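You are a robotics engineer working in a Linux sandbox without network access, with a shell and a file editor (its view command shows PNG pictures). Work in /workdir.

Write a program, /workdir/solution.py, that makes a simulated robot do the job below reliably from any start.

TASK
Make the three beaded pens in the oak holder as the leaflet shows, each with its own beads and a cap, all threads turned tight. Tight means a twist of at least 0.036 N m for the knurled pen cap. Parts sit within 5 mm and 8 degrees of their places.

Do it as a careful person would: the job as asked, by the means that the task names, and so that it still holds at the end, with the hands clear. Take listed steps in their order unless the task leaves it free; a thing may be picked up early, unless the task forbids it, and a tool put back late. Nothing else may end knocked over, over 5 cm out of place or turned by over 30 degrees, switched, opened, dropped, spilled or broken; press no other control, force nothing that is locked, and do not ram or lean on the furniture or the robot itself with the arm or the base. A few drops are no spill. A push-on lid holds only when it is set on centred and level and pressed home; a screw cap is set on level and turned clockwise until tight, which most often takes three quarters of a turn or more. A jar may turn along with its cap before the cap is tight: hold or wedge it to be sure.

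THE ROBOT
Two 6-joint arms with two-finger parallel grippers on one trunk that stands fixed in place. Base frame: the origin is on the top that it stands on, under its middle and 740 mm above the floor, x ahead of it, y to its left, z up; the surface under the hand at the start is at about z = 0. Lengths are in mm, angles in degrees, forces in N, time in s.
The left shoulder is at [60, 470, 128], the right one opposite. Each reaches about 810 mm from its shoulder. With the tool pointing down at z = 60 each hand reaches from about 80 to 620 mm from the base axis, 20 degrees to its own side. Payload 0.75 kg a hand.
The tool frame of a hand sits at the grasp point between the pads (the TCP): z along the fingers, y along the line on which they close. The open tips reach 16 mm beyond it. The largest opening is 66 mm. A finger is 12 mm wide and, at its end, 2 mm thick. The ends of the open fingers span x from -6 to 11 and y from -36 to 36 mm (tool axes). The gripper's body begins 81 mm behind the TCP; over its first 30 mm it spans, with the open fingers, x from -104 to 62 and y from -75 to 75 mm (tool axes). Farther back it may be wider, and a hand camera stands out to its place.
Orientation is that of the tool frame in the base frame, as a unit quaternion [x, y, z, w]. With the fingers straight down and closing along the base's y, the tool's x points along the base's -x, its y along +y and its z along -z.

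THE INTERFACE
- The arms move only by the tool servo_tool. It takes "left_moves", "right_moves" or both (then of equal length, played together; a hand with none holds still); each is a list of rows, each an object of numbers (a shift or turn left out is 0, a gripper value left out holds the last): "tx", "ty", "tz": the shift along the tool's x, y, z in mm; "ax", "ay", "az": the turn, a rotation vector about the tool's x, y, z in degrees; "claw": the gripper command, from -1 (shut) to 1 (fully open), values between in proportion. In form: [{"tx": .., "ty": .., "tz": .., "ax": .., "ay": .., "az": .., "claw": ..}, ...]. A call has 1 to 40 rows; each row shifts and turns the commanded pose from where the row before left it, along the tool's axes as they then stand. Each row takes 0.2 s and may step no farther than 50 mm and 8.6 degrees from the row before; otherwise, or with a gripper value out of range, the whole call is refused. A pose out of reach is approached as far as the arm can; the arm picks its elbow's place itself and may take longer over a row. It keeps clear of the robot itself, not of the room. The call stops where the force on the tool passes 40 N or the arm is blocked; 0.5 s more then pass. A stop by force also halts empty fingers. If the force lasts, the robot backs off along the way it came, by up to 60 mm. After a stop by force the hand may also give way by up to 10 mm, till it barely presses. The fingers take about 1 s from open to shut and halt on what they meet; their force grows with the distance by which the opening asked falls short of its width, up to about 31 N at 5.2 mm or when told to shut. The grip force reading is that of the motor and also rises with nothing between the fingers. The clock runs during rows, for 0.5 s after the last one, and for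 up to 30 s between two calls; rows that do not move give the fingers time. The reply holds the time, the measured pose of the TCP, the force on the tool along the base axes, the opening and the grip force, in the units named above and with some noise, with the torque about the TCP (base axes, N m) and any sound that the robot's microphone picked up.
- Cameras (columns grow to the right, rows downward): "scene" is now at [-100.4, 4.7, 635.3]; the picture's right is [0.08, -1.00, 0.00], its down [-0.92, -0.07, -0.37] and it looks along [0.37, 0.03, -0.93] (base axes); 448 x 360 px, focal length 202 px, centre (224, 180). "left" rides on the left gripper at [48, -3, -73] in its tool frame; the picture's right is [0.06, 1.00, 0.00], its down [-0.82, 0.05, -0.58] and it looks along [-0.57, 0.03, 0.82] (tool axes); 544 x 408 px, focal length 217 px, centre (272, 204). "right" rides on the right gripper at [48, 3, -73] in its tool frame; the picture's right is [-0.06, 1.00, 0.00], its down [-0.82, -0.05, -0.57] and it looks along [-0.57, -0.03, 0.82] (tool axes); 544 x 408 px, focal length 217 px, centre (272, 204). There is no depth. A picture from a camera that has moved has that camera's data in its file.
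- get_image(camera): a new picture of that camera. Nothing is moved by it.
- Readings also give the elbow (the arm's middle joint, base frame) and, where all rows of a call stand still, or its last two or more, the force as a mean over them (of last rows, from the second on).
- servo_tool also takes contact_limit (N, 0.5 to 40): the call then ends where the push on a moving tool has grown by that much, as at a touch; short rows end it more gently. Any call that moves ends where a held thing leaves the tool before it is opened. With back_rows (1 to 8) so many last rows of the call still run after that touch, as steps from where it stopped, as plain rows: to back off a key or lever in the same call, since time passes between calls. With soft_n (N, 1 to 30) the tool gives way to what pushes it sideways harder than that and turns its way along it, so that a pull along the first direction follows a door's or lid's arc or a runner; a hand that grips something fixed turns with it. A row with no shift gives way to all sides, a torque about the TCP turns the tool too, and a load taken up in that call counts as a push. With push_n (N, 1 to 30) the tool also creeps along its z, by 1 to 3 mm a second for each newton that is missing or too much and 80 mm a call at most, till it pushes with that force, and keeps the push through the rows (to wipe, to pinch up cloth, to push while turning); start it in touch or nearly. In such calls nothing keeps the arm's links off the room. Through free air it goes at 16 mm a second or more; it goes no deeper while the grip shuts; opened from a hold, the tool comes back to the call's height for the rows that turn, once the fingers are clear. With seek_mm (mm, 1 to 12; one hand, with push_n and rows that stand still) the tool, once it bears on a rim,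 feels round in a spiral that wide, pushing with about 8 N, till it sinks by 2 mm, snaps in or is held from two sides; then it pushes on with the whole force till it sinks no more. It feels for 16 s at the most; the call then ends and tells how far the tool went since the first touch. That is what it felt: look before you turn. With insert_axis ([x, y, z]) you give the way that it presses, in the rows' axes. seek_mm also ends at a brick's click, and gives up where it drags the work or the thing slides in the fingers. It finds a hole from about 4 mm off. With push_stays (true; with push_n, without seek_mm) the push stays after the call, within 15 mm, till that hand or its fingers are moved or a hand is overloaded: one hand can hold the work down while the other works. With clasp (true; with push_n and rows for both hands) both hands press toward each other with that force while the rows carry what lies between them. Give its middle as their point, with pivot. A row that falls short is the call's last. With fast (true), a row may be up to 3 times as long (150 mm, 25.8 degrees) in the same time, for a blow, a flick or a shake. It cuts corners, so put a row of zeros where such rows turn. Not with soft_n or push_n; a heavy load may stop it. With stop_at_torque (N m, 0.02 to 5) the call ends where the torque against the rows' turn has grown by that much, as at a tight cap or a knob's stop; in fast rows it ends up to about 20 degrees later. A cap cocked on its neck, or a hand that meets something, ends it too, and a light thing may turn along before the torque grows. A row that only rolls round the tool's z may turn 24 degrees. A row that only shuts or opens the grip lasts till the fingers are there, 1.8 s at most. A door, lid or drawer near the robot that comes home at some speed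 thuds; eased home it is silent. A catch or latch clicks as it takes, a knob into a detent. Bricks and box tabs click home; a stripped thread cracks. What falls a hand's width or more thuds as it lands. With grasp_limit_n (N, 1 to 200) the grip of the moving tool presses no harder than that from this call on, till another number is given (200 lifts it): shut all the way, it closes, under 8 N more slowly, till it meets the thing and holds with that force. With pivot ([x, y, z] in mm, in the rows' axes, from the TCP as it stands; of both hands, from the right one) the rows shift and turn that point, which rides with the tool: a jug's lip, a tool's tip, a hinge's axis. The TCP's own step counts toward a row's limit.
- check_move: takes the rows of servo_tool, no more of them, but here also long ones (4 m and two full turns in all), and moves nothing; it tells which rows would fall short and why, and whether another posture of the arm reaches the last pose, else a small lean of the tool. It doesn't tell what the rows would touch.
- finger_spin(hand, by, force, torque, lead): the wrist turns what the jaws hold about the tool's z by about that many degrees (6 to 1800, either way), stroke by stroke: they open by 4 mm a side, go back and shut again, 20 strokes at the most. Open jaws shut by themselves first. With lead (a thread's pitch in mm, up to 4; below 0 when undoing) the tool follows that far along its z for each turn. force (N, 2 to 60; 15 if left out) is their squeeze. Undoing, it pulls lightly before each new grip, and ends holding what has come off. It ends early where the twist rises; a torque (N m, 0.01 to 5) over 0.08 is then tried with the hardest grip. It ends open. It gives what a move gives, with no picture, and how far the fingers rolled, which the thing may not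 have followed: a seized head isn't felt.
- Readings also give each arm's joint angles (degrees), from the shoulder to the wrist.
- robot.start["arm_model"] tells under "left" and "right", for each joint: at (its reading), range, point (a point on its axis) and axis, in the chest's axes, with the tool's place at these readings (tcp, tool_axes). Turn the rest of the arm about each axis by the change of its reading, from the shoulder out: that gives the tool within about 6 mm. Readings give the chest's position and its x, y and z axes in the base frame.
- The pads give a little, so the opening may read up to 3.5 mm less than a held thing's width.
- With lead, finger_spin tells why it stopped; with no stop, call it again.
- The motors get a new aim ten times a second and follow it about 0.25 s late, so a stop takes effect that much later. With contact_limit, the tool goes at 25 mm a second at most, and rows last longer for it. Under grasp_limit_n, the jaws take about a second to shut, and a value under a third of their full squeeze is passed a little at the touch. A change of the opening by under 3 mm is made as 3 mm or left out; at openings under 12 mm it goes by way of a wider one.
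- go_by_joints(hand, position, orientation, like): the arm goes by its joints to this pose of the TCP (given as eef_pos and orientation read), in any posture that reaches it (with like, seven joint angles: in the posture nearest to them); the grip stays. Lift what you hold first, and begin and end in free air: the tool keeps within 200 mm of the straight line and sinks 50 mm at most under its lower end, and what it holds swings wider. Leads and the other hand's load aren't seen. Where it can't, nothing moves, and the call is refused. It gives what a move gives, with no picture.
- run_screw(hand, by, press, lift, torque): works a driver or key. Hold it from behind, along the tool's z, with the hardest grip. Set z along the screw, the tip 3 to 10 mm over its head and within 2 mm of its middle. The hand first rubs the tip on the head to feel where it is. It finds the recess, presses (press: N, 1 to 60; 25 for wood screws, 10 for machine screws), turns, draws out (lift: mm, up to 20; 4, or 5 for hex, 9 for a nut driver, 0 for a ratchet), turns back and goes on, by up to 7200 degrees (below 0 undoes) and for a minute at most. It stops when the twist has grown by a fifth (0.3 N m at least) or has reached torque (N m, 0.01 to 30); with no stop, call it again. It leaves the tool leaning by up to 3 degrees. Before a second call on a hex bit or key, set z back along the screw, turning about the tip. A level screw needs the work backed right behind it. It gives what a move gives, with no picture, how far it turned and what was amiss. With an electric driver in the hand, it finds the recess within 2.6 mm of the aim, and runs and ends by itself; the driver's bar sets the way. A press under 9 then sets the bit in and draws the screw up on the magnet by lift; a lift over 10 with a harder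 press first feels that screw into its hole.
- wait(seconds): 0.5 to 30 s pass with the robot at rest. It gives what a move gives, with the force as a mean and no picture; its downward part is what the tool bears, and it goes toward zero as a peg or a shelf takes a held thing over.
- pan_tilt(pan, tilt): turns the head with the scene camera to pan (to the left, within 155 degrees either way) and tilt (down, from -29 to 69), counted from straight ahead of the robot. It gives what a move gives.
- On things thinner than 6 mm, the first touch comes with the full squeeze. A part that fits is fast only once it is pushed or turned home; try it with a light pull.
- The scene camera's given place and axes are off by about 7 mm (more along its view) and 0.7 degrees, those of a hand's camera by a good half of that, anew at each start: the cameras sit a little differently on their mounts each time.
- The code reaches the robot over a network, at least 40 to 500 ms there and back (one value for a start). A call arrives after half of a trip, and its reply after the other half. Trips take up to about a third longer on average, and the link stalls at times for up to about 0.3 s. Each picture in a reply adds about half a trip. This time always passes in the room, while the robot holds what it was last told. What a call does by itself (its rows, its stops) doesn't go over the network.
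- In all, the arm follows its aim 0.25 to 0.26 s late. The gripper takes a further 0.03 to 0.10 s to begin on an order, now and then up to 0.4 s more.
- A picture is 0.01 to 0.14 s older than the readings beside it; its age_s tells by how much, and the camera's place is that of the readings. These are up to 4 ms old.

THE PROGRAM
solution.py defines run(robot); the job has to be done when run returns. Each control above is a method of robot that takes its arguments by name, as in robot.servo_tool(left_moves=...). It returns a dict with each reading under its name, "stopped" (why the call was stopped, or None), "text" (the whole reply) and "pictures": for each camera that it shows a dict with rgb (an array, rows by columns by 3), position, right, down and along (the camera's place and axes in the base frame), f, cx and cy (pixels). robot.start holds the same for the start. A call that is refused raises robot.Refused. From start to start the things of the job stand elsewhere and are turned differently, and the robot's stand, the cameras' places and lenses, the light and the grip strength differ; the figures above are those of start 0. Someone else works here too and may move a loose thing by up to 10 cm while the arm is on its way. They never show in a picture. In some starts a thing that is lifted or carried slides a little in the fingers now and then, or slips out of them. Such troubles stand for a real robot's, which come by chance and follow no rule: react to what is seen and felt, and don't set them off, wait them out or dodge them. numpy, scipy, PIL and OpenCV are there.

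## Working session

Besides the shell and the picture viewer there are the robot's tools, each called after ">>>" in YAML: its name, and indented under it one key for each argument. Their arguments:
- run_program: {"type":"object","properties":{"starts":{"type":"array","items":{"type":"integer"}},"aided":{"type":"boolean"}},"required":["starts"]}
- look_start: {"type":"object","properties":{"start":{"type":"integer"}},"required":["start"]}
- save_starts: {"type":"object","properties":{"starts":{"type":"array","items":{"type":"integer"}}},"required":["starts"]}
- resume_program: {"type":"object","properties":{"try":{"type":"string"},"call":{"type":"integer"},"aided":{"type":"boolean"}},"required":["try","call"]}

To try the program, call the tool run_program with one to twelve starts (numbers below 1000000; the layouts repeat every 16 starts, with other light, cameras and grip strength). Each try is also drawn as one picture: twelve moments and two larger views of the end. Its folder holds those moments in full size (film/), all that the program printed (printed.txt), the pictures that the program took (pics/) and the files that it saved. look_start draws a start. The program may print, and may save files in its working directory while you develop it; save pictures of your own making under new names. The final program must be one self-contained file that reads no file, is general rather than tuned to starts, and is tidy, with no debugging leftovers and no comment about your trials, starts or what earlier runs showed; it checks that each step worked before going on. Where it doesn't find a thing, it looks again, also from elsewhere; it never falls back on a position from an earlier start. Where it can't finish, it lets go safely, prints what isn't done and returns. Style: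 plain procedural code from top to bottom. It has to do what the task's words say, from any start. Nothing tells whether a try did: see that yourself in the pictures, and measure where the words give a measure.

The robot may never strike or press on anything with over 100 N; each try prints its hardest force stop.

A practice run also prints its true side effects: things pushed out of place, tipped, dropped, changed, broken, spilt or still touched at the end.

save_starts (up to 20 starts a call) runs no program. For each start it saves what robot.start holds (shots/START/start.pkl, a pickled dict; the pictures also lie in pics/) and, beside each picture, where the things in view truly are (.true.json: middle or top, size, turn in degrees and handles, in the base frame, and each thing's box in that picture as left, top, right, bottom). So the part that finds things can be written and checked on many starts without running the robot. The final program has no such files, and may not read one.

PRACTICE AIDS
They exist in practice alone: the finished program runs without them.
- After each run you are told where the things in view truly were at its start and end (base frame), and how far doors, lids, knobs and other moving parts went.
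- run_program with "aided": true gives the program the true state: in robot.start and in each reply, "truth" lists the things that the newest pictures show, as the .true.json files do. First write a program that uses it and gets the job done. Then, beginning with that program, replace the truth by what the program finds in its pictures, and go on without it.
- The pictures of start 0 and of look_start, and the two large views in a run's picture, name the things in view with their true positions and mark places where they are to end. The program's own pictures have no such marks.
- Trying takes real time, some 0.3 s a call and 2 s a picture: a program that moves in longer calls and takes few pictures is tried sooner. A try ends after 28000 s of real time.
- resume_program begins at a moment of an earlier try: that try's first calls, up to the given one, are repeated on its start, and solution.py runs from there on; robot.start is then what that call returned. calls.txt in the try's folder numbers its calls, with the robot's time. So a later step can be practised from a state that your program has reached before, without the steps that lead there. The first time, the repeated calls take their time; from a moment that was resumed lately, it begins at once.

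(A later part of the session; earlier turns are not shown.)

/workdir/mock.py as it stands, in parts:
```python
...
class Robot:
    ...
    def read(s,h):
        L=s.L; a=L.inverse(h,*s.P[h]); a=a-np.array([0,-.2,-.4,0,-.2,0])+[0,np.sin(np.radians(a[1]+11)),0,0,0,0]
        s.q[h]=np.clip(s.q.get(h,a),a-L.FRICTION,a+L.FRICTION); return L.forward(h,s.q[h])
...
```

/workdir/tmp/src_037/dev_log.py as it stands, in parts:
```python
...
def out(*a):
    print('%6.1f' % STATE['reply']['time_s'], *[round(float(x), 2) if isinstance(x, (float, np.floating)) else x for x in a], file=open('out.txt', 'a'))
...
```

```bash
cd /workdir; sed -n 820,1260p solution.py
```

```text
               faceted=rings([(6.5, -8), (10, -3.7), (10, 3.7), (6.5, 8)], 6, 30),
               cap=rings([(7, -8), (7, 2), (6.2, 4), (4.7, 6), (2, 7.7)], 20))
LYING = rot_y(90)
RESTING = dict(round=[np.eye(3)],
               cube=[rot_z(yaw) for yaw in range(0, 90, 9)],
               faceted=[rot_z(yaw) for yaw in range(0, 60, 10)] + [rot_z(yaw) @ LYING for yaw in range(0, 180, 10)],
               cap=[np.eye(3)] + [rot_z(yaw) @ LYING for yaw in range(0, 360, 12)])


def ramp(values, low, high):
    return np.clip((values - low) / (high - low), 0, 1)


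def likeness(colours, kind):
    """How well colours fit a kind of part, from zero to one."""
    flat = cv2.cvtColor(colours.reshape(-1, 1, 3).astype(np.float32), cv2.COLOR_RGB2HSV)
    hue, saturation, value = np.moveaxis(flat.reshape(colours.shape), -1, 0)
    if kind not in HUES:
        bright = dict(white=ramp(value, .3, .5), cap=ramp(value, .12, .3), black=ramp(value, .36, .24))[kind]
        return bright * ramp(saturation * value / (value + .15), .24, .12)
    strong = dict(orange=ramp(saturation, .57, .67), brown=ramp(saturation, .67, .6) * ramp(value, .75, .62)).get(kind, 1)
    width = 24 if kind in ('green', 'blue', 'purple', 'teal') else 15
    return ramp(np.abs(wrap(hue - HUES[kind])), width, 7) * ramp(saturation, .22, .36) * strong


def changes(image, blur):
    """How fast the colours change from pixel to pixel, as a tensor: xx, xy and yy."""
    soft = cv2.GaussianBlur(np.log(image + .12), (0, 0), blur)
    dx, dy = (cv2.Sobel(soft, cv2.CV_32F, *way) / 8 for way in ((1, 0), (0, 1)))
    return np.dstack([(dx * dx).mean(2), (dx * dy).mean(2), (dy * dy).mean(2)])


def edge_strength(tensor, normal):
    """By how much the colours change faster along a normal than across it."""
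    x, y = normal[..., 0], normal[..., 1]
    along = tensor[..., 0] * x * x + 2 * tensor[..., 1] * x * y + tensor[..., 2] * y * y
    across = tensor[..., 0] + tensor[..., 2] - along
    return np.maximum(np.sqrt(np.abs(along)) - np.sqrt(np.abs(across)) / 2, 0)


def disc(inner, outer):
    """A kernel that takes the mean over a ring of the table's map."""
    radius = norm(grid(np.arange(-14, 15), np.arange(-14, 15))).reshape(29, 29) * 1.25
    kernel = ((radius >= inner) & (radius <= outer)).astype(np.float32)
    return kernel / kernel.sum()


def seen_steeply(view, field):
    """Which places of the field a view sees from well above."""
    return norm(field - view['place']) < 1.45 * view['place'][2]


def chart(views, field):
    """Maps of how much each place of the field looks like each kind of part, and like bare felt."""
    counts = np.zeros(field.shape[:2], np.float32)
    maps = {kind: counts.copy() for kind in (*SHAPES, 'felt')}
    for view in views:
        seen = seen_steeply(view, field)
        area = ndimage.find_objects(seen.astype(int))[0]
        pixels = project(view, field[area])
        flat, free = sample(view['image'], pixels), sample(view['free'], pixels)
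        tensor, sides = changes(flat, .7), []
        for angle in np.arange(16) * 22.5:
            normal = level(angle)[:2].astype(np.float32)
            strength = edge_strength(tensor, normal)
            shifts = [np.c_[np.eye(2), -normal * radius / 1.25] for radius in (6.8, 8, 9.2, 10.5)]
            sides.append(np.max([cv2.warpAffine(strength, shift, free.shape[::-1]) for shift in shifts], 0))
        outlined = np.sort(sides, 0)[:8].mean(0)
        weight = (ndimage.minimum_filter(free, 17, mode='constant') > .99) * seen[area]
        counts[area] += weight
        grey = ramp(flat.max(2), .65, .55) * ramp(np.ptp(flat, axis=2), .15, .1)
        maps['felt'][area] += cv2.filter2D(grey, -1, disc(0, 17)) ** 4 * weight
        for kind in SHAPES:
            like = likeness(flat, kind)
            score = cv2.filter2D(like, -1, disc(2.5, 6.5))
            if kind in HUES:
                score = score - 2 * cv2.filter2D(like, -1, disc(14, 17))
            else:
                score = score ** 3 * np.sqrt(outlined / .1).clip(0, 1.3)
            maps[kind][area] += cv2.dilate(score.clip(0), np.ones((3, 3))) * weight
    return {kind: cv2.GaussianBlur(maps[kind] / (counts + .25), (0, 0), 1.5) for kind in maps}


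def silhouette(view, corners, centre):
    """Pixels round a convex body, counted from that of its centre, and the outward normals there."""
    hull = cv2.convexHull((project(view, centre + corners) - project(view, centre)).astype(np.float32))[:, 0]
    sides = np.roll(hull, -1, 0) - hull
    ends = np.cumsum(norm(sides))
    marks = (np.arange(36) + .5) / 36 * ends[-1]
    k = np.searchsorted(ends, marks)
    return hull[k] + sides[k] * (1 - (ends[k] - marks) / norm(sides[k]))[:, None], unit(sides[k, ::-1] * [1, -1])


def lit(view):
    """Zero where the picture is much darker than round about, as in a part's shadow, else one."""
    value = view['image'].max(2)
    around = cv2.medianBlur((170 * value).clip(0, 255).astype(np.uint8), 61).astype(np.float32) / 170
    return ramp(value / (around + .01), .5, .75)


def outline_shows(values, normals):
    """How clearly an outline shows at each of its points, from the changes of colour there."""
    return np.sqrt(edge_strength(values, normals).clip(0, .16) / .1)


def upright(kind):
    """The turns in which a part can stand."""
    return [axes for axes in RESTING[SHAPES[kind]] if axes[2, 2] > .9]


def fit_part(views, kind, near, span, heights, turns=None):
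    """The pose near a place in which a part's outline and colour fit the pictures best. A pale part's shadow is left out."""
    layers = [np.dstack([changes(view['image'], .9), view['free']]) for view in views]
    likes = [likeness(view['image'], kind) for view in views]
    trusts = [lit(view) if kind in LOOK_ALIKE else np.ones_like(view['free']) for view in views]
    corners = CORNERS[SHAPES[kind]]

    def best_of(centres, turns):
        found = []
        for axes in turns:
            clear, trusted, colour, shown = np.zeros((4, len(centres)))
            for view, layer, like, trust in zip(views, layers, likes, trusts):
                rim, normals = silhouette(view, corners @ axes.T, centres.mean(0))
                middles = project(view, centres)[:, None]
                values = sample(layer, middles + rim)
                shows = outline_shows(values, normals) * values[..., 3]
                clear += shows.sum(1)
                trusted += (shows * sample(trust, middles + .8 * rim)).sum(1)
                shown += values[..., 3].sum(1)
                colour += sample(like, middles + .7 * rim[::2]).mean(1) / len(views)
            shown = np.maximum(shown, 20 * len(views))
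            score = trusted / shown + colour
            k = score.argmax()
            found.append(dict(kind=kind, centre=centres[k], axes=axes, clear=clear[k] / shown[k], score=score[k]))
        return max(found, key=lambda fit: fit['score'])

    steps = np.arange(-span, span + .1, 1)
    part = best_of(grid(near[0] + steps, near[1] + steps, heights), turns or RESTING[SHAPES[kind]])
    for step in (.5, .2, .1):
        steps = np.arange(-2, 3) * step
        part = best_of(part['centre'] + grid(steps, steps, 2 * steps if len(heights) > 1 else [0]),
                       [rot_z(6 * yaw) @ part['axes'] for yaw in steps])
    centre, body = part['centre'], corners @ part['axes'].T
    inside = [sample(like, project(view, centre) + .8 * silhouette(view, body, centre)[0]) for view, like in zip(views, likes)]
    return dict(part, colour=np.percentile(inside, 25 if kind == 'cap' else 60))


def fit_cap(views, near, heights):
    """The pose of a cap near a place. It glitters, unlike flat things, and if it lies, its knurl's lines show its axis."""
    steps = np.arange(-8, 8.1, .4)
    top = grid(steps, steps, [5]).reshape(41, 41, 3)
    standing = fit_part(views, 'cap', near, 9, heights, upright('cap'))
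    tensors = [changes(sample(view['image'], project(view, standing['centre'] + top)), .5) for view in views]
    yy, xy, xx = np.mean(tensors, 0)[norm(top[..., :2]) < 6].mean(0)
    axis = heading([xx - yy, 2 * xy]) / 2 + 90
    lying = fit_part(views, 'cap', near, 9, heights, [rot_z(axis + yaw) @ LYING for yaw in (0, 180)])
    cap = lying if lying['score'] + np.hypot(xx - yy, 2 * xy) / (xx + yy) - .38 > standing['score'] else standing
    return dict(cap, clear=cap['clear'] + 3 * min(np.sqrt(xx + yy) - .05, .05))


def fits(part):
    """Whether a fitted part is really there."""
    return part['clear'] > .6 and part['colour'] > .5


def find_hole(views, centre, ends):
    """Of the directions in which a bead's hole may end, the one at which a dark spot shows best, and its contrast."""
    across = unit(np.cross(ends, [.8, .6, .013]))
    ring = np.stack([across * c + np.cross(ends, across) * s for c, s, _ in map(level, range(0, 360, 45))], 1)
    total, weights = np.zeros((2, len(ends)))
    for view in views:
        value, toward = view['image'].max(2), unit(view['place'] - centre)
        facing = ends @ toward
        outer = ends * np.sign(facing)[:, None]
        inside = sample(value, project(view, centre + 7.3 * outer[:, None] + 1.1 * ring)).mean(1)
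        around = np.percentile(sample(value, project(view, centre + 7.6 * outer[:, None] + 3.9 * ring)), 25, axis=1)
        weight = ramp(np.abs(facing), .35, .7)
        total, weights = total + weight * (around - inside) / (around + .04), weights + weight
    contrast = total / np.maximum(weights, .7)
    return ends[contrast.argmax()], contrast.max()


# ---------------------------------------------------------------- finding things

OUTLOOKS = np.array([[130, 170], [250, 150], [370, 150], [485, 150], [485, 380], [370, 380], [250, 380], [150, 300]])
PEN_GRIP, PEN_HALF = 82, 69  # the height of the middle of a pen in its block, and half its length
BOARD = (127.5, 107.5)  # from the middle of a felt board to that of its rim
ROD_TIP, COLLAR = 143, 89  # heights on a pen in the holder


def nearer(place):
    return 'left' if place[1] > 0 else 'right'


def look_down(hand, target):
    """A picture of the table around a place, from high above."""
    options = [(8 * abs(level(yaw)[1]) + abs(lean - 12) / 3, grip_axes(yaw, lean))
               for yaw in YAWS for lean in (-20, -5, 12, 30)]
    return look_around(hand, target, [grid([8], [0], [205])], options, 66, least=10)


def barrel_shows(views, colour, places):
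    """How well the barrel of an upright pen shows at each of some places."""
    total, seen = np.zeros((2, len(places)))
    for view in views:
        toward = unit((view['place'] - places) * [1, 1, 0])[:, None]
        barrel, across = places[:, None] + 3 * toward + np.arange(-9, 10, 6)[:, None] * UP, 12 * np.cross(UP, toward)
        like, free = likeness(view['image'], colour), sample(view['free'], project(view, barrel))
        middle, left, right = (sample(like, project(view, barrel + side * across)) for side in (0, 1, -1))
        total, seen = total + ((middle - left - right) * free).mean(1), seen + free.mean(1)
    return total / (seen + .3)


def peaks(scores, field, spacing, least):
    """The places of a field with the highest scores near them, the best first."""
    found = (scores == cv2.dilate(scores, np.ones((spacing, spacing)))) & (scores > least) & (field[..., 0] < 540)
    places = field[found][np.argsort(-scores[found])]
    taken = [name for name in STATE['blocks'] if 'clutter' in name or 'foot' in name]
    return list(places[gaps(places, taken).min(1) > -8][:8])


def note_pens(views):
    """Note where the pens may stand that are not yet in the holder, and the block that they stand in."""
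    STATE['pens'], field = {}, FIELD[::2, ::2] + 48 * UP
    for colour in DESIGN:
        if colour not in STATE['done']:
            STATE['blocks'].pop(colour + ' pen', None)
            scores = barrel_shows(views, colour, field.reshape(-1, 3)).reshape(field.shape[:2])
            scores = cv2.GaussianBlur(scores, (0, 0), 1)
            STATE['pens'][colour] = [place * [1, 1, 0] for place in peaks(scores, field, 21, .3)]
            for place in STATE['pens'][colour][:1]:
                block(colour + ' pen', place, 151, 10)
    row = sorted((places[0] for places in STATE['pens'].values() if places), key=lambda place: place[1])
    if len(row) == len(DESIGN):
        block('pen block', (row[0] + row[-1]) / 2, 46, 5, (90, 15), heading(row[-1] - row[0]))


def note_board(hand, views):
    """Note the felt board on a hand's side, a little smaller than it is, from its thin wooden rim."""
    field, (total, counts) = FIELD - 4 * UP, np.zeros((2, *FIELD.shape[:2]), np.float32)
    for view in views:
        pixels = project(view, field)
        weight = sample(view['free'], pixels) * seen_steeply(view, field) * (view['hand'] == hand)
        total, counts = total + weight * sample(ramp(tints(view)[0], .1, .5), pixels), counts + weight
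    wood, patch, found = total / (counts + .1), grid(*[np.arange(-130, 131) * 1.25] * 2, [0]), []
    for yaw in np.arange(-16, 16.1, .5):
        off_rim = np.abs((np.abs(patch @ rot_z(yaw))[:, :2] - BOARD).max(1)).reshape(261, 261)
        rim, beside = ramp(off_rim, 3.5, 1.5), (np.abs(off_rim - 8) < 2.5)
        scores = cv2.filter2D(wood, -1, rim / rim.sum() - beside / beside.sum(), borderType=cv2.BORDER_CONSTANT)
        scores *= field[..., 1] * SIDE[hand] > 0
        found.append((scores.max(), yaw, *field.reshape(-1, 3)[scores.argmax()]))
    score, yaw, *place = max(found)
    if score > .3:
        block(hand + ' board', place, 8, 0, BOARD, yaw)


def note_part(place):
    """A loose part is noted smaller than it is, so that the hand keeps off it where it can."""
    block(('part', *place[:2]), place, place[2] + 3, 3)


def unnote_parts(place, reach):
    """Forget the loose parts near a place."""
    STATE['blocks'] = {name: box for name, box in STATE['blocks'].items()
                       if name[0] != 'part' or norm(box[:2] - place[:2]) > reach}
    STATE['parts'] = {kind: [other for other in places if norm(other - place) > reach]
                      for kind, places in STATE['parts'].items()}


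def free_place(hand):
    """Where a part can be put on the felt, with room all round."""
    places, felt = STATE['felt'][:, :3] + 4 * UP, STATE['felt'][:, 3]
    room = gaps(places * [1, 1, 0], [name for name in STATE['blocks'] if name not in BOARDS]).min(1)
    return places[np.argmax(np.minimum(room, 60) + 100 * felt - norm(places - [310, 260 * SIDE[hand], 16]) / 6)]


def failures(place):
    """The yaws of the hand with which grips have failed at a place."""
    return [yaw for other, yaw in STATE['failed'] if norm(other[:2] - place[:2]) < 12]


def note_parts(views):
    """Note the places where each kind of bead and the caps may lie, the likeliest first."""
    unnote_parts(UP, np.inf)
    solid = [name for name in STATE['blocks'] if name in ('holder', 'pen block')]
    field = FIELD + HOLDER_TOP * UP * (gaps(FIELD.reshape(-1, 3), solid).min(1) < -2).reshape(*FIELD.shape[:2], 1)
    maps = chart(views, field)
    STATE.update(parts={}, felt=np.c_[FIELD[::4, ::4].reshape(-1, 3), maps.pop('felt')[::4, ::4].ravel()])
    for kind, scores in maps.items():
        STATE['parts'][kind] = sorted(peaks(scores, field, 17, .25), key=lambda place: len(failures(place)))
    for kind, places in STATE['parts'].items():
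        for place in places[:3 if kind in ('cap', 'brown') else 1]:
            note_part(place)


def survey():
    """Look over the whole table with both hands, and note what is where."""
    block('the unknown', [300, 0], 150, 900)
    views = []
    for hand in HANDS:
        use(hand)
        for place in OUTLOOKS * [1, SIDE[hand]] + STATE['chance'].uniform(-20, 20, OUTLOOKS.shape):
            try:
                views += look_down(hand, np.r_[place, 0])
            except NoWay:
                continue
    del STATE['blocks']['the unknown']
    find_holder(use(nearer(STATE['holder'])))
    for hand in HANDS:
        note_board(hand, views)
    note_pens(views)
    note_parts(views)


# ---------------------------------------------------------------- taking and putting down

# What the opening reads with a proper hold of each shape.
WIDTHS = dict(round=(14.5, 19), cube=(13, 17.5), faceted=(14, 21), cap=(11, 14.4), pen=(7.3, 11.7), rough=(9, 24))
# Directions all over the upper half of a sphere.
ENDS = np.array([rot_z(yaw) @ rot_y(tilt)[:, 2] for tilt in range(0, 91, 5) for yaw in np.arange(0, 360, 300 / (tilt + .5))])


def spot_at(lean, height, side=0., ahead=0.):
    """Where a thing is in the tool's frame before the hand has come down to it."""
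    return HELD + grip_axes(0, lean).T @ [ahead, side, -height]


def least_lean(hand, target, leans):
    """The first of some leans with which the hand gets a little beyond a target."""
    beyond = target + 20 * level(outward(hand, target))
    for lean in leans:
        if sum(leeway(viewpoint(hand, beyond, grip_axes(yaw, lean), HELD)) > 4 for yaw in YAWS) > 2:
            break
    return lean


def rise(hand, height, width=None):
    """Go straight up by a height."""
    drive(hand, upward(hand, read_joints(hand), pose(hand)[0][2] + height), width)


def check_grip(hand, shape):
    """Make sure by the fingers' opening that they hold a thing of this shape."""
    if not WIDTHS[shape][0] < opening(hand) < WIDTHS[shape][1]:
        raise Trouble('the %s hand has no proper hold of its part' % hand)


def grasp(hand, centre, axes, shape, height):
    """Come down from just above a thing, shut the fingers on it and lift it by a height."""
    goal = viewpoint(hand, centre, axes, HELD)
    try:
        arrive(hand, goal, viewpoint(hand, centre + 20 * UP, axes, HELD) - goal, 1)
        set_jaws(hand, 0)
        check_grip(hand, shape)
    except Trouble:
        let_go(hand, height)
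        raise
    STATE[hand].update(up=pose(hand)[1].T @ UP, origin=(centre, axes, height))
    rise(hand, height)
    check_grip(hand, shape)


def let_go(hand, height):
    """Open the fingers and go up."""
    set_jaws(hand, 32)
    STATE[hand].update(load=np.zeros((0, 3)), origin=None)
    rise(hand, height)


def put_down(hand, centre, axes, height):
    """Lower the held thing from a height to a place, and let go of it."""
    above, goal = (viewpoint(hand, centre + gap * UP, axes, HELD) for gap in (height, 1))
    travel(hand, above)
    arrive(hand, goal, above - goal, 3)
    let_go(hand, height)


def put_back(hand):
    """Put what a hand holds back where it was taken, and leave the hand open."""
    if STATE[hand]['origin'] and opening(hand) > 5:
        carefully(rise, hand, 30)
        carefully(put_down, hand, *STATE[hand]['origin'])
    if STATE[hand]['origin'] or opening(hand) < 25:
        let_go(hand, 30)


def lying_hole(hand, part, views):
    """The direction of the hole of a bead that shows none from above, from pictures taken aslant."""
    shape, first = SHAPES[part['kind']], heading(part['axes'][:, 1])
    spot, ends = spot_at(-25, 28), ENDS
    if shape != 'round':
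        ends = np.array([level(first + yaw) for yaw in ((0, 90) if shape == 'cube' else range(0, 180, 5))])
    for facing in (first, first + 90):
        options = [(abs(wrap(2 * (yaw - facing))) / 6 + abs(lean + 25) / 2, grip_axes(yaw, lean))
                   for yaw in YAWS for lean in (-25, -15, -5)]
        axes = carefully(choose, hand, part['centre'], [spot], options, 66)
        if axes is not None:
            views = views + [look_at(hand, part['centre'], axes, spot, 66)]
    part = fit_part(views, part['kind'], part['centre'], 2, part['centre'][2] + np.arange(-4, 5, 2))
    return part, *find_hole(views[-2:], part['centre'], ends)


def examine(hand, kind, near):
    """A close look at what may be a part: its pose with the direction that is to point up, or None."""
    choices = [[spot_at(LEAN, height, side) for side in (-apart, apart, 0)]
               for height, apart in ((32, 30), (32, 12), (75, 12))]
    options = [(abs(lean - LEAN), grip_axes(yaw, lean)) for yaw in YAWS for lean in (LEAN, 38, 10, -10)]
    views, heights = look_around(hand, near, choices, options, 66), near[2] + np.array([-4, 0, 4])
    part = fit_cap(views, near, heights) if kind == 'cap' else fit_part(views, kind, near, 9, heights)
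    up, contrast = find_hole(views, part['centre'], ENDS[ENDS[:, 2] > .5])
    if not fits(part):
        return None
    if kind in LOOK_ALIKE and fit_part(views, LOOK_ALIKE[kind], near, 9, heights)['score'] > part['score'] + .05:
        return None
    turns = [part['axes']]
    if kind == 'cap':
        up = part['axes'][:, 2]
    elif contrast > .3 and up[2] > (.94 if SHAPES[kind] == 'round' else .8):
        up, turns = UP, upright(kind)
    elif contrast < .3:
        part, up, contrast = lying_hole(hand, part, views)
        turns = [part['axes']]
        if contrast < .15 and kind not in HUES and part['clear'] < .8:
            return None
    height, name = floor(part['centre'])
    return dict(fit_part(views, kind, part['centre'], 2, [height + 8], turns), up=up, floor=name, view=views[-1],
                sure=kind == 'cap' or contrast > .15)


def crowding(part, yaw):
    """How much of the ground that the fingers sweep is taken by a board's pins."""
    swept = grid(np.arange(-7, 8), np.r_[-19:-11, 12:20], [-5]) @ rot_z(yaw).T + part['centre']
    pins = ramp(cv2.morphologyEx(part['view']['image'].max(2), cv2.MORPH_TOPHAT, np.ones((7, 7))), .1, .25)
    return min(sample(pins, project(part['view'], swept)).mean() * 100, 8)


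def grip_yaws(part):
    """The yaws of the hand with which the fingers get a good hold of a part."""
    shape, first = SHAPES[part['kind']], heading(part['axes'][:, 1])
    if shape in ('faceted', 'cap') and part['up'][2] < .5:
        return heading(part['up']) + np.arange(0, 360, 90 if shape == 'faceted' else 180)
```

```bash
cd /workdir; sed -n 1260,1730p solution.py
```

```text
        return heading(part['up']) + np.arange(0, 360, 90 if shape == 'faceted' else 180)
    return first + np.arange(0, 360, dict(cube=90, faceted=60).get(shape, 10))


def pick(hand, part, grips, rough=False):
    """Take a part with the best of some (drawback, yaw, lean) grips, and return that grip. A rough one needs less room."""
    centre = part['centre']
    unnote_parts(centre, 14)
    tried = np.array(failures(centre))
    options = [(drawback + crowding(part, yaw) + 8 * (np.abs(wrap(2 * (yaw - tried))) < 40).sum(), grip_axes(yaw, lean))
               for drawback, yaw, lean in grips]
    axes = choose(hand, centre, [HELD, HELD + [-8, 0, 25]], options, 32, [part['floor']] + [hand + ' shoulder'] * rough)
    grip = next(grip for grip, option in zip(grips, options) if option[1] is axes)
    STATE['failed'].append((centre, grip[1]))
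    view = look_at(hand, centre, axes, spot_at(grip[2], 25), 32)
    again = fit_part([view], part['kind'], centre, 3, [centre[2]], [part['axes']])
    if again['colour'] < .5:
        raise Trouble('the %s part is no longer there' % part['kind'])
    grasp(hand, again['centre'], axes, 'rough' if rough else SHAPES[part['kind']], 30)
    STATE['failed'] = [(place, yaw) for place, yaw in STATE['failed'] if norm(place - centre) > 20]
    STATE[hand]['load'] = HELD + CORNERS['cube']
    return grip


def set_aside(hand, lean):
    """Put the held part down on the felt, where there is room all round. Returns that place."""
    place = free_place(hand)
    put_down(hand, place, choose(hand, place, [HELD, spot_at(lean, 30)], any_yaw(lean), 32, BOARDS), 30)
    return place


def stand_up(hand, part):
    """Take a lying part across its axis, and put it down with the hand tipped over. Returns its new place."""
    up = part['up']
    tilt = np.degrees(np.arccos(up[2]))
    swings = {heading(-up): tilt, heading(up): 180 - tilt if tilt > 80 and part['kind'] != 'cap' else -tilt}
    after = {(yaw, lean): np.clip(lean - swing, -44, 38)
             for yaw, swing in swings.items() for lean in (38, 29, 10, -10, -30, -42)}
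    rest = {(yaw, lean): abs(lean - after[yaw, lean] - swings[yaw]) for yaw, lean in after}
    _, yaw, lean = pick(hand, part, [(rest[grip] / 3 + abs(grip[1] - LEAN) / 10, *grip) for grip in rest if rest[grip] < 18])
    return set_aside(hand, after[yaw, lean])


def move_aside(hand, part):
    """Bring a part, in whatever grip there is room for, to where the hand has more room. Returns its new place."""
    good = grip_yaws(part)
    grips = [(np.abs(wrap(yaw - good)).min() / 3 + abs(lean - 10) / 10, yaw, lean)
             for yaw in good[0] + np.arange(0, 360, 7.5) for lean in (38, 29, 10, -10, -30)]
    return set_aside(hand, pick(hand, part, grips, rough=True)[2])


def take_upright(hand, part, lean):
    """Take a part if it stands and there is room for that. Else put it so that it can be taken. Returns its last place."""
    if part['sure'] and len(failures(part['centre'])) < 2:
        try:
            if part['up'][2] < .99:
                return stand_up(hand, part)
            pick(hand, part, [(0, yaw, lean) for yaw in grip_yaws(part)])
            return part['centre']
        except NoWay as trouble:
            if STATE[hand]['origin']:
                raise
    return move_aside(hand, part)


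def fetch(kind, target):
    """Take a bead or cap upright, in a grip with which it can be brought to a target. Returns the hand."""
    while STATE['parts'][kind]:
        near = STATE['parts'][kind].pop(0)
        hand = use(nearer(near))
        for _ in range(8):
            part = carefully(examine, hand, kind, near)
            if part is None:
                break
            place = carefully(take_upright, hand, part, least_lean(hand, target, (LEAN, 36, 42)))
            if place is None:
                put_back(hand)
            elif STATE[hand]['origin']:
                return hand
            else:
                near = place
    raise Trouble('no %s part was found' % kind)

# ---------------------------------------------------------------- the pens

def rod_spots(lean):
    """Three spots of the tool's frame at which the camera sees a rod's tip past the fingers, from directions that cross."""
    eye = grip_axes(0, lean) @ (MOUNT['left'][0] - HELD)
    return [spot_at(lean, 24, 42 * level(way)[1], eye[0] + 42 * level(way)[0]) for way in (-55, 0, 55)]


def rod_views(hand, tip, axes, lean, width=None):
    """Three pictures of a rod's tip."""
    return [look_at(hand, tip, axes, spot, width) for spot in rod_spots(lean)]


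def find_rod(views, near, span, bare=20):
    """The place of a rod's tip near a given one, and how well it shows: as a bright disc, with two edges below it."""
    layers = [np.dstack([changes(view['image'], .7), cv2.GaussianBlur(np.log(view['image'].min(2) + .2), (0, 0), .7)])
              for view in views]
    ring, shaft = rings([(1, 0)], 12), -np.linspace(.2, 1, 9)[:, None] * bare * UP
    for step, count, heights in ((.4, span / .4, [-3, -1.5, 0, 1]), (.1, 4, [-.8, -.4, 0, .4, .8])):
        steps = np.arange(-count, count + .1) * step
        tips = near + grid(steps, steps, heights)
        scores = np.zeros((3, len(tips)))
        for view, layer in zip(views, layers):
            def around(offsets):
                return sample(layer, project(view, tips)[:, None] + project(view, near + offsets) - project(view, near))

            def strength(offsets, normals):
                return outline_shows(around(offsets), unit(project(view, near + normals) - project(view, near)))

            across = unit(np.cross(UP, near - view['place']))
            scores[0] += np.sqrt(strength(shaft + 1.5 * across, across) * strength(shaft - 1.5 * across, across)).mean(1)
            scores[1] += strength(1.6 * ring, ring).mean(1)
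            scores[2] += np.tanh(around(1.1 * ring)[..., 3].mean(1) - around(2.4 * ring)[..., 3].mean(1))
        best = scores.sum(0).argmax()
        near = tips[best]
    return near, scores[:, best].sum() / len(views)


def fetch_pen(colour):
    """Draw a pen out of its block. Returns the hand and its lean."""
    name = colour + ' pen'
    while STATE['pens'][colour]:
        near = STATE['pens'][colour].pop(0)
        hand = use(nearer(near))
        lean = least_lean(hand, socket(colour) + 170 * UP, (12, 20, 29))
        spots = [HELD] + [spot + spot_at(lean, PEN_HALF) - HELD for spot in rod_spots(lean)]
        axes = choose(hand, near + PEN_GRIP * UP, spots, any_yaw(lean), 32, [name])
        views = rod_views(hand, near + (PEN_GRIP + PEN_HALF) * UP, axes, lean, 32)
        tip, score = find_rod(views, near + (PEN_GRIP + PEN_HALF) * UP, 7)
        centre = tip - PEN_HALF * UP
        if score > 1.2 and barrel_shows(views, colour, centre[None] - 22 * UP)[0] > .3:
            travel(hand, viewpoint(hand, centre, axes, spot_at(lean, 88)), 32)
            del STATE['blocks'][name]
            drive(hand, straight(hand, read_joints(hand), viewpoint(hand, centre, axes, spot_at(lean, 20)), 20))
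            grasp(hand, centre, axes, 'pen', 60)
            STATE[hand]['load'] = HELD + np.linspace(-PEN_HALF, 30, 6)[:, None] * STATE[hand]['up']
            return hand, lean
    raise Trouble('the %s pen was not found' % colour)


def insert_pen(colour):
    """Bring a pen into its hole of the holder."""
    hand, lean = fetch_pen(colour)
    find_holder(hand)
    lowest = (HOLDER_TOP + PEN_HALF - 24) * UP
    spots = [HELD, spot_at(lean, 50), spot_at(lean, 80)]
    STATE[hand]['load'], load = np.zeros((0, 3)), STATE[hand]['load']
    axes = choose(hand, socket(colour) + lowest, spots, any_yaw(lean), 32)
    STATE[hand]['load'] = load
    travel(hand, viewpoint(hand, socket(colour) + lowest, axes, spots[1]))
    check_grip(hand, 'pen')
    start, goal = (viewpoint(hand, socket(colour) + lowest, axes, spot_at(lean, height)) for height in (46, 32))
    arrive(hand, goal, start - goal, 1)
    for height in (9, 0):
        goal = viewpoint(hand, socket(colour) + lowest, axes, spot_at(lean, height))
        drive(hand, straight(hand, read_joints(hand), goal, 6))
        if pose(hand)[0][2] > true_pose(hand, goal)[0][2] + 10:
            raise Trouble('the %s pen does not go into its hole' % colour)
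    let_go(hand, 80)


def inspect(colour, hand=None):
    """Pictures of the top of a pen in the holder, by a given hand or else by the one at work."""
    hand, tip = hand or use(STATE['busy'] or nearer(socket(colour))), socket(colour) + ROD_TIP * UP
    return rod_views(hand, tip, choose(hand, tip, rod_spots(LEAN), any_yaw(LEAN), 32), LEAN, 32)


def pen_is_in(colour):
    """Look whether a pen stands in its hole of the holder."""
    _, score = find_rod(inspect(colour), socket(colour) + ROD_TIP * UP, 7)
    if score < 1.2:
        return False
    STATE['done'][colour] = []
    note_holder(STATE['holder'])
    return True


# ---------------------------------------------------------------- threading

RUN_UP = np.array([1.5, -2, -1.5, 1.5, 1.5, 1.5])
HOVER = 7  # how far over a rod's tip a part is lined up


def in_hand(kind, views, lean):
    """The centre of the held part in the tool's frame. It lies midway between the fingers, and is sought along them."""
    corners = CORNERS[SHAPES[kind]] @ rot_z(90) @ grip_axes(0, lean)
    centres = HELD + np.arange(-7, 7.1, .1)[:, None] * grip_axes(0, lean)[0]
    scores = np.zeros(len(centres))
    for view in map(in_tool, views):
        image, (rim, normals) = view['image'], silhouette(view, corners, HELD)
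        like = 2 * ramp(np.ptp(image, axis=2) / (image.max(2) + .2), .3, .15) if kind == 'cap' else likeness(image, kind)
        middles = project(view, centres)[:, None]
        values = sample(np.dstack([changes(image, .9), view['free']]), middles + rim)
        shows = outline_shows(values, normals) + sample(like, middles + .8 * rim) - sample(like, middles + 1.2 * rim)
        scores += (shows * values[..., 3]).sum(1) / np.maximum(values[..., 3].sum(1), 20)
    return centres[scores.argmax()]


def roll_in_hand(views, centre, lean):
    """The roll of the hand that sets the hole of a round bead upright. The fingers may turn such a bead as they shut."""
    tensor, found = np.mean([changes(view['image'], .7) for view in views], 0), []
    for roll, ahead in grid(np.arange(-42, 43, 2), np.linspace(-1.2, 1.2, 5)):
        rim = project(in_tool(views[0]), centre + (rings([(2.5, 7.6)], 16) + [ahead, 0, 0]) @ grip_axes(0, lean, roll))
        found.append((outline_shows(sample(tensor, rim), unit(rim - rim.mean(0))).mean(), roll))
    return max(found)[1]


def on_rod(views, colour, kind, layer):
    """The pose that fits a part best at a layer on the rod of a pen."""
    centre = socket(colour) + (COLLAR + 9 + 16 * layer) * UP
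    return fit_part(views, kind, centre, 4, [centre[2]], upright(kind))


def rod_tip(views, colour):
    """The place of the tip of a pen in the holder, or None. The top bead, if there is one, tells closely where to look."""
    beads = STATE['done'][colour]
    if not beads:
        tip, score = find_rod(views, socket(colour) + ROD_TIP * UP, 5)
        return tip if score > 1.1 else None
    bead = on_rod(views, colour, beads[-1], len(beads) - 1)
    span, bare = (1.6, 20) if len(beads) < len(DESIGN[colour]) else (.8, 4)
    tip, score = find_rod(views, np.r_[bead['centre'][:2], ROD_TIP], span, bare)
    return tip if fits(bead) else None


def dip(hand, goal, depth):
    """Come precisely to joint angles, then go down by the shoulder alone, in short steps, by a depth or till it stalls."""
    eased = arrive(hand, goal, RUN_UP, .4, 4) + FRICTION * np.sign(RUN_UP) * [.7, 0, .7, .7, .7, .7]
    top = true_pose(hand, goal)[0]
    lever = norm((top - SHOULDER[hand])[:2])
    for asked in np.arange(8, depth + 12, 4):
        follow(hand, [eased + [0, np.degrees((asked - back) / lever), 0, 0, 0, 0] for back in (4, 2, 0)])
        sunk = top[2] - pose(hand)[0][2]
        if sunk > depth or asked - sunk > 6:
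            break


def look_across(hand, target):
    """A picture of a place over the holder from the side, from as near as there is room."""
    along = {yaw: abs(level(yaw - STATE['holder'][2])[0]) for yaw in YAWS}
    options = [(12 * along[yaw] + abs(lean + 60) / 5, grip_axes(yaw, lean))
               for yaw in YAWS for lean in (-30, -45, -60, -72) if along[yaw] < .92]
    return look_around(hand, target, grid([15], [0], [110, 160, 210])[:, None], options, 32, least=8)


def beads_stay(hand, colour):
    """Look with the other hand whether the bottom bead of a pen is at its usual height."""
    other = HANDS[hand == 'left']
    note_hand(hand, read_joints(hand))
    try:
        views = look_across(other, socket(colour) + (COLLAR + 17) * UP)
    finally:
        carefully(park, other)
        unnote_hand()
    low, high = (on_rod(views, colour, DESIGN[colour][0], layer)['colour'] for layer in (0, 1))
    return low > max(high, .5)


def cap_is_caught(hand, colour):
    """A cap goes on by only 3 mm, but then carries its pen. Lift it by a bead's height to see that, and set it down again."""
    seat = read_joints(hand)
    rise(hand, 18)
    if carefully(beads_stay, hand, colour):
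        return False
    drive(hand, straight(hand, read_joints(hand), seat, 5))
    return True


def bring_onto_rod(hand, kind, colour):
    """Bring the held part onto the rod of a pen."""
    up = STATE[hand]['up']
    lean, roll = heading([-up[2], up[0]]), 0
    for attempt in range(7):
        tip, spots = socket(colour) + ROD_TIP * UP, [spot_at(lean, -5), spot_at(lean, 30, 0, -10)] + rod_spots(lean)
        axes = choose(hand, tip, spots, any_yaw(lean, roll), 32, [colour + ' pen'])
        views = rod_views(hand, tip, axes, lean)
        check_grip(hand, SHAPES[kind])
        tip, centre = rod_tip(views, colour), in_hand(kind, views, lean)
        needed = roll_in_hand(views, centre, lean) if SHAPES[kind] == 'round' else 0
        if tip is None:
            find_holder(hand)
        if tip is None or abs(needed - roll) > 7:
            roll = needed
            continue
        aside = 1.2 * level(137 * attempt) * (attempt > 1)  # later tries feel round the place
        dip(hand, viewpoint(hand, tip + aside + (HOVER + 8) * UP, axes, centre), HOVER + 9)
        place, axes = pose(hand)
        if cap_is_caught(hand, colour) if kind == 'cap' else (place + axes @ HELD)[2] < ROD_TIP + 3.5:
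            return
        rise(hand, ROD_TIP + 32 - pose(hand)[0][2])
    raise Trouble('the %s part does not go onto the rod' % kind)


def put_on(colour, kind):
    """Put a bead or a cap on the rod of a pen."""
    hand = fetch(kind, socket(colour) + 165 * UP)
    bring_onto_rod(hand, kind, colour)
    let_go(hand, 28)


def is_on(colour, kind):
    """Look whether a bead or a cap is the top one on the rod of a pen."""
    part = on_rod(inspect(colour), colour, kind, len(STATE['done'][colour]))
    if fits(part):
        STATE['done'][colour].append(kind)
    return fits(part)


# ---------------------------------------------------------------- tightening the caps

CAP_HEIGHT, BARREL_HEIGHT = 147, 67  # where the two hands take hold of a pen in the holder
CAP_GRIP = np.array([2., 0, 11.5])  # where the middle of a cap is turned, in the tool's frame
THREAD = 1300  # degrees that the hand turns at least, for a little over three turns of thread


def plan_hold(hand, colour):
    """Joint angles on the way on which a hand reaches for a pen's barrel from the side, with its camera low."""
    barrel, spots = socket(colour) + BARREL_HEIGHT * UP, [HELD + [0, 0, back] for back in (50, 30, 12, 0)]
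    options = [(abs(lean + 67) / 4, grip_axes(yaw, lean)) for yaw in YAWS for lean in (-60, -67, -74)]
    axes = choose(hand, barrel, spots, options, 32, [colour + ' pen'])
    return [viewpoint(hand, barrel, axes, spot) for spot in spots]


def plan_stroke(hand, colour):
    """The score and the hand's axes of the longest and most upright clockwise stroke about a cap, up to 100 degrees."""
    plans = []
    for lean in (0, 8, -8, 15, -15, 22, -22, 29, -29):
        turns = [grip_axes(-yaw, lean) for yaw in YAWS]
        postures = [viewpoint(hand, socket(colour) + CAP_HEIGHT * UP, axes, CAP_GRIP) for axes in turns]
        slack = np.array([min(leeway(q), clearances(hand, [q], 32, [colour + ' pen']).min() - 3) for q in postures])
        for first, count in grid(range(len(YAWS)), range(5, 12)).astype(int):
            stroke = np.arange(first, first + count) % len(YAWS)
            if slack[stroke].min() > 4:
                plans.append((5 * count - abs(lean) + 2 * min(slack[stroke].min(), 18), [turns[k] for k in stroke]))
    if not plans:
        raise NoWay('the %s hand has no room to turn the cap of the %s pen' % (hand, colour))
    return max(plans, key=lambda plan: plan[0])


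def plan_hands(colour):
    """Which hand turns a cap and by what stroke, and which holds the pen and by what way."""
    plans = []
    for hand, other in (HANDS, HANDS[::-1]):
        try:
            way = plan_hold(other, colour)
            note_hand(other, way[-1])
            plans.append((*plan_stroke(hand, colour), hand, other, way))
        except NoWay:
            continue
        finally:
            unnote_hand()
    if not plans:
        raise NoWay('the two hands have no room at the %s pen' % colour)
    return max(plans, key=lambda plan: plan[0])[1:]


def find_cap(hand, colour):
    """The place of the middle of the cap on a pen."""
    cap = on_rod(inspect(colour, hand), colour, 'cap', len(DESIGN[colour]))
    if not fits(cap):
        raise Trouble('the cap of the %s pen is not there' % colour)
    return np.r_[cap['centre'][:2], CAP_HEIGHT]


def is_tight(colour):
    """Whether a cap has had all its turns, the last strokes with clearly more twist than the first, or twice as many."""
    angles, twists = np.reshape(STATE['strokes'][colour], (-1, 2)).T
    if angles.sum() < THREAD:
        return False
    return np.median(twists[-3:]) > np.median(twists[angles.cumsum() < 900]) + .06 or angles.sum() >= 2 * THREAD


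def turn_cap(hand, stroke, other, colour):
    """Turn a cap stroke by stroke till it is tight. From then on the pen slips round in the other hand."""
    cap, angle = find_cap(hand, colour), 10 * (len(stroke) - 1)
    way = [viewpoint(hand, cap, axes, CAP_GRIP) for axes in stroke]
    above = viewpoint(hand, cap + 14 * UP, stroke[0], CAP_GRIP)
    travel(hand, viewpoint(hand, cap + 25 * UP, stroke[0], CAP_GRIP), 32)
    for _ in range(0, THREAD + 700, angle):
        if is_tight(colour):
            return
        arrive(hand, way[0], above - way[0], 1.2)
        set_jaws(hand, 0)
        check_grip(hand, 'cap')
        check_grip(other, 'pen')
        place, axes = pose(hand)
        drive(hand, [viewpoint(hand, cap, later, (cap - place) @ axes * [1, 0, 1]) for later in stroke[1:]])
        STATE['strokes'][colour].append((angle, STATE['reply'][hand + '_torque'][2]))
        set_jaws(hand, 32)
        drive(hand, way[-2::-1])


def tighten(colour):
    """Hold a pen's barrel with one hand, and turn its cap tight with the other."""
    find_holder(use(STATE['busy'] or nearer(socket(colour))))
    stroke, hand, other, way = plan_hands(colour)
    travel(use(other), way[0], 32)
    try:
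        drive(other, way[1:3])
        arrive(other, way[-1], way[2] - way[-1], .8)
        set_jaws(other, 0)
        check_grip(other, 'pen')
        note_hand(other, way[-1])
        turn_cap(hand, stroke, other, colour)
    finally:
        carefully(let_go, hand, 30)
        carefully(park, hand)
        unnote_hand()
        carefully(set_jaws, other, 32)
        carefully(drive, other, way[2::-1])


def close_pen(colour):
    """Put a cap on a pen unless it has one, and turn it tight."""
    if 'cap' not in STATE['done'][colour]:
        STATE['strokes'][colour] = []
        put_on(colour, 'cap')
        if not is_on(colour, 'cap'):
            raise Trouble('the cap did not stay on the %s pen' % colour)
    tighten(colour)


def is_closed(colour):
    """Look whether a pen has its cap, and tell whether that has been turned tight."""
    del STATE['done'][colour][len(DESIGN[colour]):]
    return is_on(colour, 'cap') and is_tight(colour)


# ---------------------------------------------------------------- the job

def free_hands():
    """Have both hands put back whatever they still hold."""
    for hand in HANDS:
        carefully(put_back, hand)


def persist(act, check, *names):
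    """Do a step until a look shows that it has worked, with a new survey of the table after each failure."""
    for attempt in range(6):
        if attempt:
            carefully(survey)
        carefully(act, *names)
        free_hands()
        if carefully(check, *names):
            return
    raise Trouble('six tries have failed')


def run(robot):
    """Do the leaflet's steps in their order. Where one cannot be done, let go and say what is left."""
    steps = [('%s pen into the holder' % colour, insert_pen, pen_is_in, colour) for colour in DESIGN]
    steps += [('%s bead onto the %s pen' % (beads[layer], colour), put_on, is_on, colour, beads[layer])
              for layer in range(3) for colour, beads in DESIGN.items()]
    steps += [('cap tight on the %s pen' % colour, close_pen, is_closed, colour) for colour in DESIGN]
    try:
        begin(robot)
        calibrate()
        survey()
        while steps:
            persist(*steps[0][1:])
            steps.pop(0)
    except Trouble as trouble:
        print('Stopped: %s. Not done: %s.' % (trouble, '; '.join(step[0] for step in steps)))
        free_hands()
    else:
        print('All three pens are beaded, and their caps are tight.')
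    for hand in HANDS:
        carefully(park, hand)
```

```bash
cd /workdir; cat build.py; grep -n -A4 "except NoWay as trouble" src/*.py; tail -c 200 src/a_arm.py | cat -A | tail -3; tail -c 200 src/f_pick.py | cat -A | tail -3; head -3 src/b_room.py | cat -A; head -3 src/g_pens.py | cat -A; head -3 src/c_see.py | cat -A
```

```text
import sys,re,glob
# build.py final | build.py dev [exp.py]
mode=sys.argv[1]
src=''.join(open(f).read() for f in sorted(glob.glob('src/[a-z]_*.py')))
if mode=='final':
    src='\n'.join(l for l in src.split('\n') if not l.rstrip().endswith('#DEV'))
    open('solution.py','w').write(src.rstrip()+'\n')
else:
    src+=open('src/dev_log.py').read()
    open('devlib.py','w').write(src)
    if len(sys.argv)>2: src+=open(sys.argv[2]).read()
    src+='''

run_ = run
def run(robot):
    import time; t0 = time.time(); c0 = time.process_time()
    try: run_(robot)
    except Exception:
        import traceback; out(traceback.format_exc()); print(traceback.format_exc()[-600:])
    finally:
        out('real', time.time() - t0, 'cpu', time.process_time() - c0, 'pics', sum(e['kind'] == 'pic' for e in LOG), 'moves', sum(e['kind'] == 'move' for e in LOG)); save()
'''
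    open('solution.py','w').write(src)
compile(open('solution.py').read(),'solution.py','exec')
src/f_pick.py:194:        except NoWay as trouble:
src/f_pick.py-195-            out('no way:', trouble)  #DEV
src/f_pick.py-196-            if STATE[hand]['origin']:
src/f_pick.py-197-                raise
src/f_pick.py-198-    return move_aside(hand, part)
        place, axes = read_pose(hand)$
        reset_aim(hand, inverse(hand, place + 20 * UP, axes))$
$
                near = place$
    raise Trouble('no %s part was found' % kind)$
$
# ---------------------------------------------------------------- keeping clear$
$
BODY = np.r_[grid(np.linspace(-30, 25, 4), np.linspace(-75, 75, 11), [-81, -111]),$
# ---------------------------------------------------------------- the pens$
$
def rod_spots(lean):$
# ---------------------------------------------------------------- pictures$
$
def mount(side):$
```

```bash
cd /workdir; python - <<'E'
s=open('src/f_pick.py').read()
s=s.replace("""        except NoWay as trouble:
            out('no way:', trouble)  #DEV
""","""        except NoWay:
            out('no way:', __import__('sys').exc_info()[1])  #DEV
""")
open('src/f_pick.py','w').write(s.rstrip('\n')+'\n\n\n')
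s=open('src/a_arm.py').read()
open('src/a_arm.py','w').write(s.rstrip('\n')+'\n\n\n')
E
python build.py final; grep -n -B3 "^# -----" solution.py | grep -v "^--" | awk 'NR%4==1 || NR%4==2 || NR%4==0' | head -60; python -m pyflakes solution.py 2>&1 | head; awk '{ if (length($0)>130) print FILENAME": "FNR": "length($0) }' solution.py; grep -n "#" solution.py | grep -v "# ------" | cut -c1-170; cp solution.py tmp/final_038.py
```

```text
15-DESIGN = dict(pink=('purple', 'white', 'orange'), teal=('yellow', 'red', 'black'), purple=('green', 'pink', 'blue'))
16-
18:# ---------------------------------------------------------------- geometry
91-    return rot_z(yaw) @ rot_x(roll) @ rot_y(-lean) @ np.diag([1., -1, -1])
92-
94:# ---------------------------------------------------------------- the arms
283-        reset_aim(hand, inverse(hand, place + 20 * UP, axes))
284-
286:# ---------------------------------------------------------------- keeping clear
408-    return hand
409-
411:# ---------------------------------------------------------------- pictures
556-    return ((project(view, points) - found) * normals).sum(1)
557-
559:# ---------------------------------------------------------------- the holder
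669-    raise Trouble('the holder was not found')
670-
672:# ---------------------------------------------------------------- calibration
799-    raise Trouble('the holder could not be measured')
800-
802:# ---------------------------------------------------------------- beads and caps
1000-    return ends[contrast.argmax()], contrast.max()
1001-
1003:# ---------------------------------------------------------------- finding things
1132-    note_parts(views)
1133-
1135:# ---------------------------------------------------------------- taking and putting down
1342-    raise Trouble('no %s part was found' % kind)
1343-
1345:# ---------------------------------------------------------------- the pens
1439-    return True
1440-
1442:# ---------------------------------------------------------------- threading
1570-    return fits(part)
1571-
1573:# ---------------------------------------------------------------- tightening the caps
1690-    return is_on(colour, 'cap') and is_tight(colour)
1691-
1693:# ---------------------------------------------------------------- the job
python3.13: No module named pyflakes
14:# The leaflet's pens from left to right, seen from the holder's red stripe, each with its beads from the bottom up.
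101:FRICTION = np.array([.26, .57, .42, .15, .16, .3])  # degrees by which a moving joint trails its aim
102:LEAST_RUN_UP = np.array([.7, -1.6, -1.2, 0, 0, 0])  # degrees that surely get the arm's joints moving
292:LEAFLET = 470  # it leans back from somewhere beyond this line
420:TIP_FAR, TIP_NEAR = np.array([-1.08, -.07, 15.1]), np.array([8.63, .38, 16.64])  # corners of a finger's end
421:EDGE_FAR, EDGE_NEAR = np.array([-.373, .106, -1]), np.array([.188, .476, -1])  # its edges from there on
804:LEAN = 29  # of a hand whose camera is straight above what it holds
805:HELD = np.array([3., 0, 10])  # where the middle of a bead or cap is held, in the tool's frame
1006:PEN_GRIP, PEN_HALF = 82, 69  # the height of the middle of a pen in its block, and half its length
1007:BOARD = (127.5, 107.5)  # from the middle of a felt board to that of its rim
1008:ROD_TIP, COLLAR = 143, 89  # heights on a pen in the holder
1137:# What the opening reads with a proper hold of each shape.
1139:# Directions all over the upper half of a sphere.
1445:HOVER = 7  # how far over a rod's tip a part is lined up
1549:        aside = 1.2 * level(137 * attempt) * (attempt > 1)  # later tries feel round the place
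1575:CAP_HEIGHT, BARREL_HEIGHT = 147, 67  # where the two hands take hold of a pen in the holder
1576:CAP_GRIP = np.array([2., 0, 11.5])  # where the middle of a cap is turned, in the tool's frame
1577:THREAD = 1300  # degrees that the hand turns at least, for a little over three turns of thread
```

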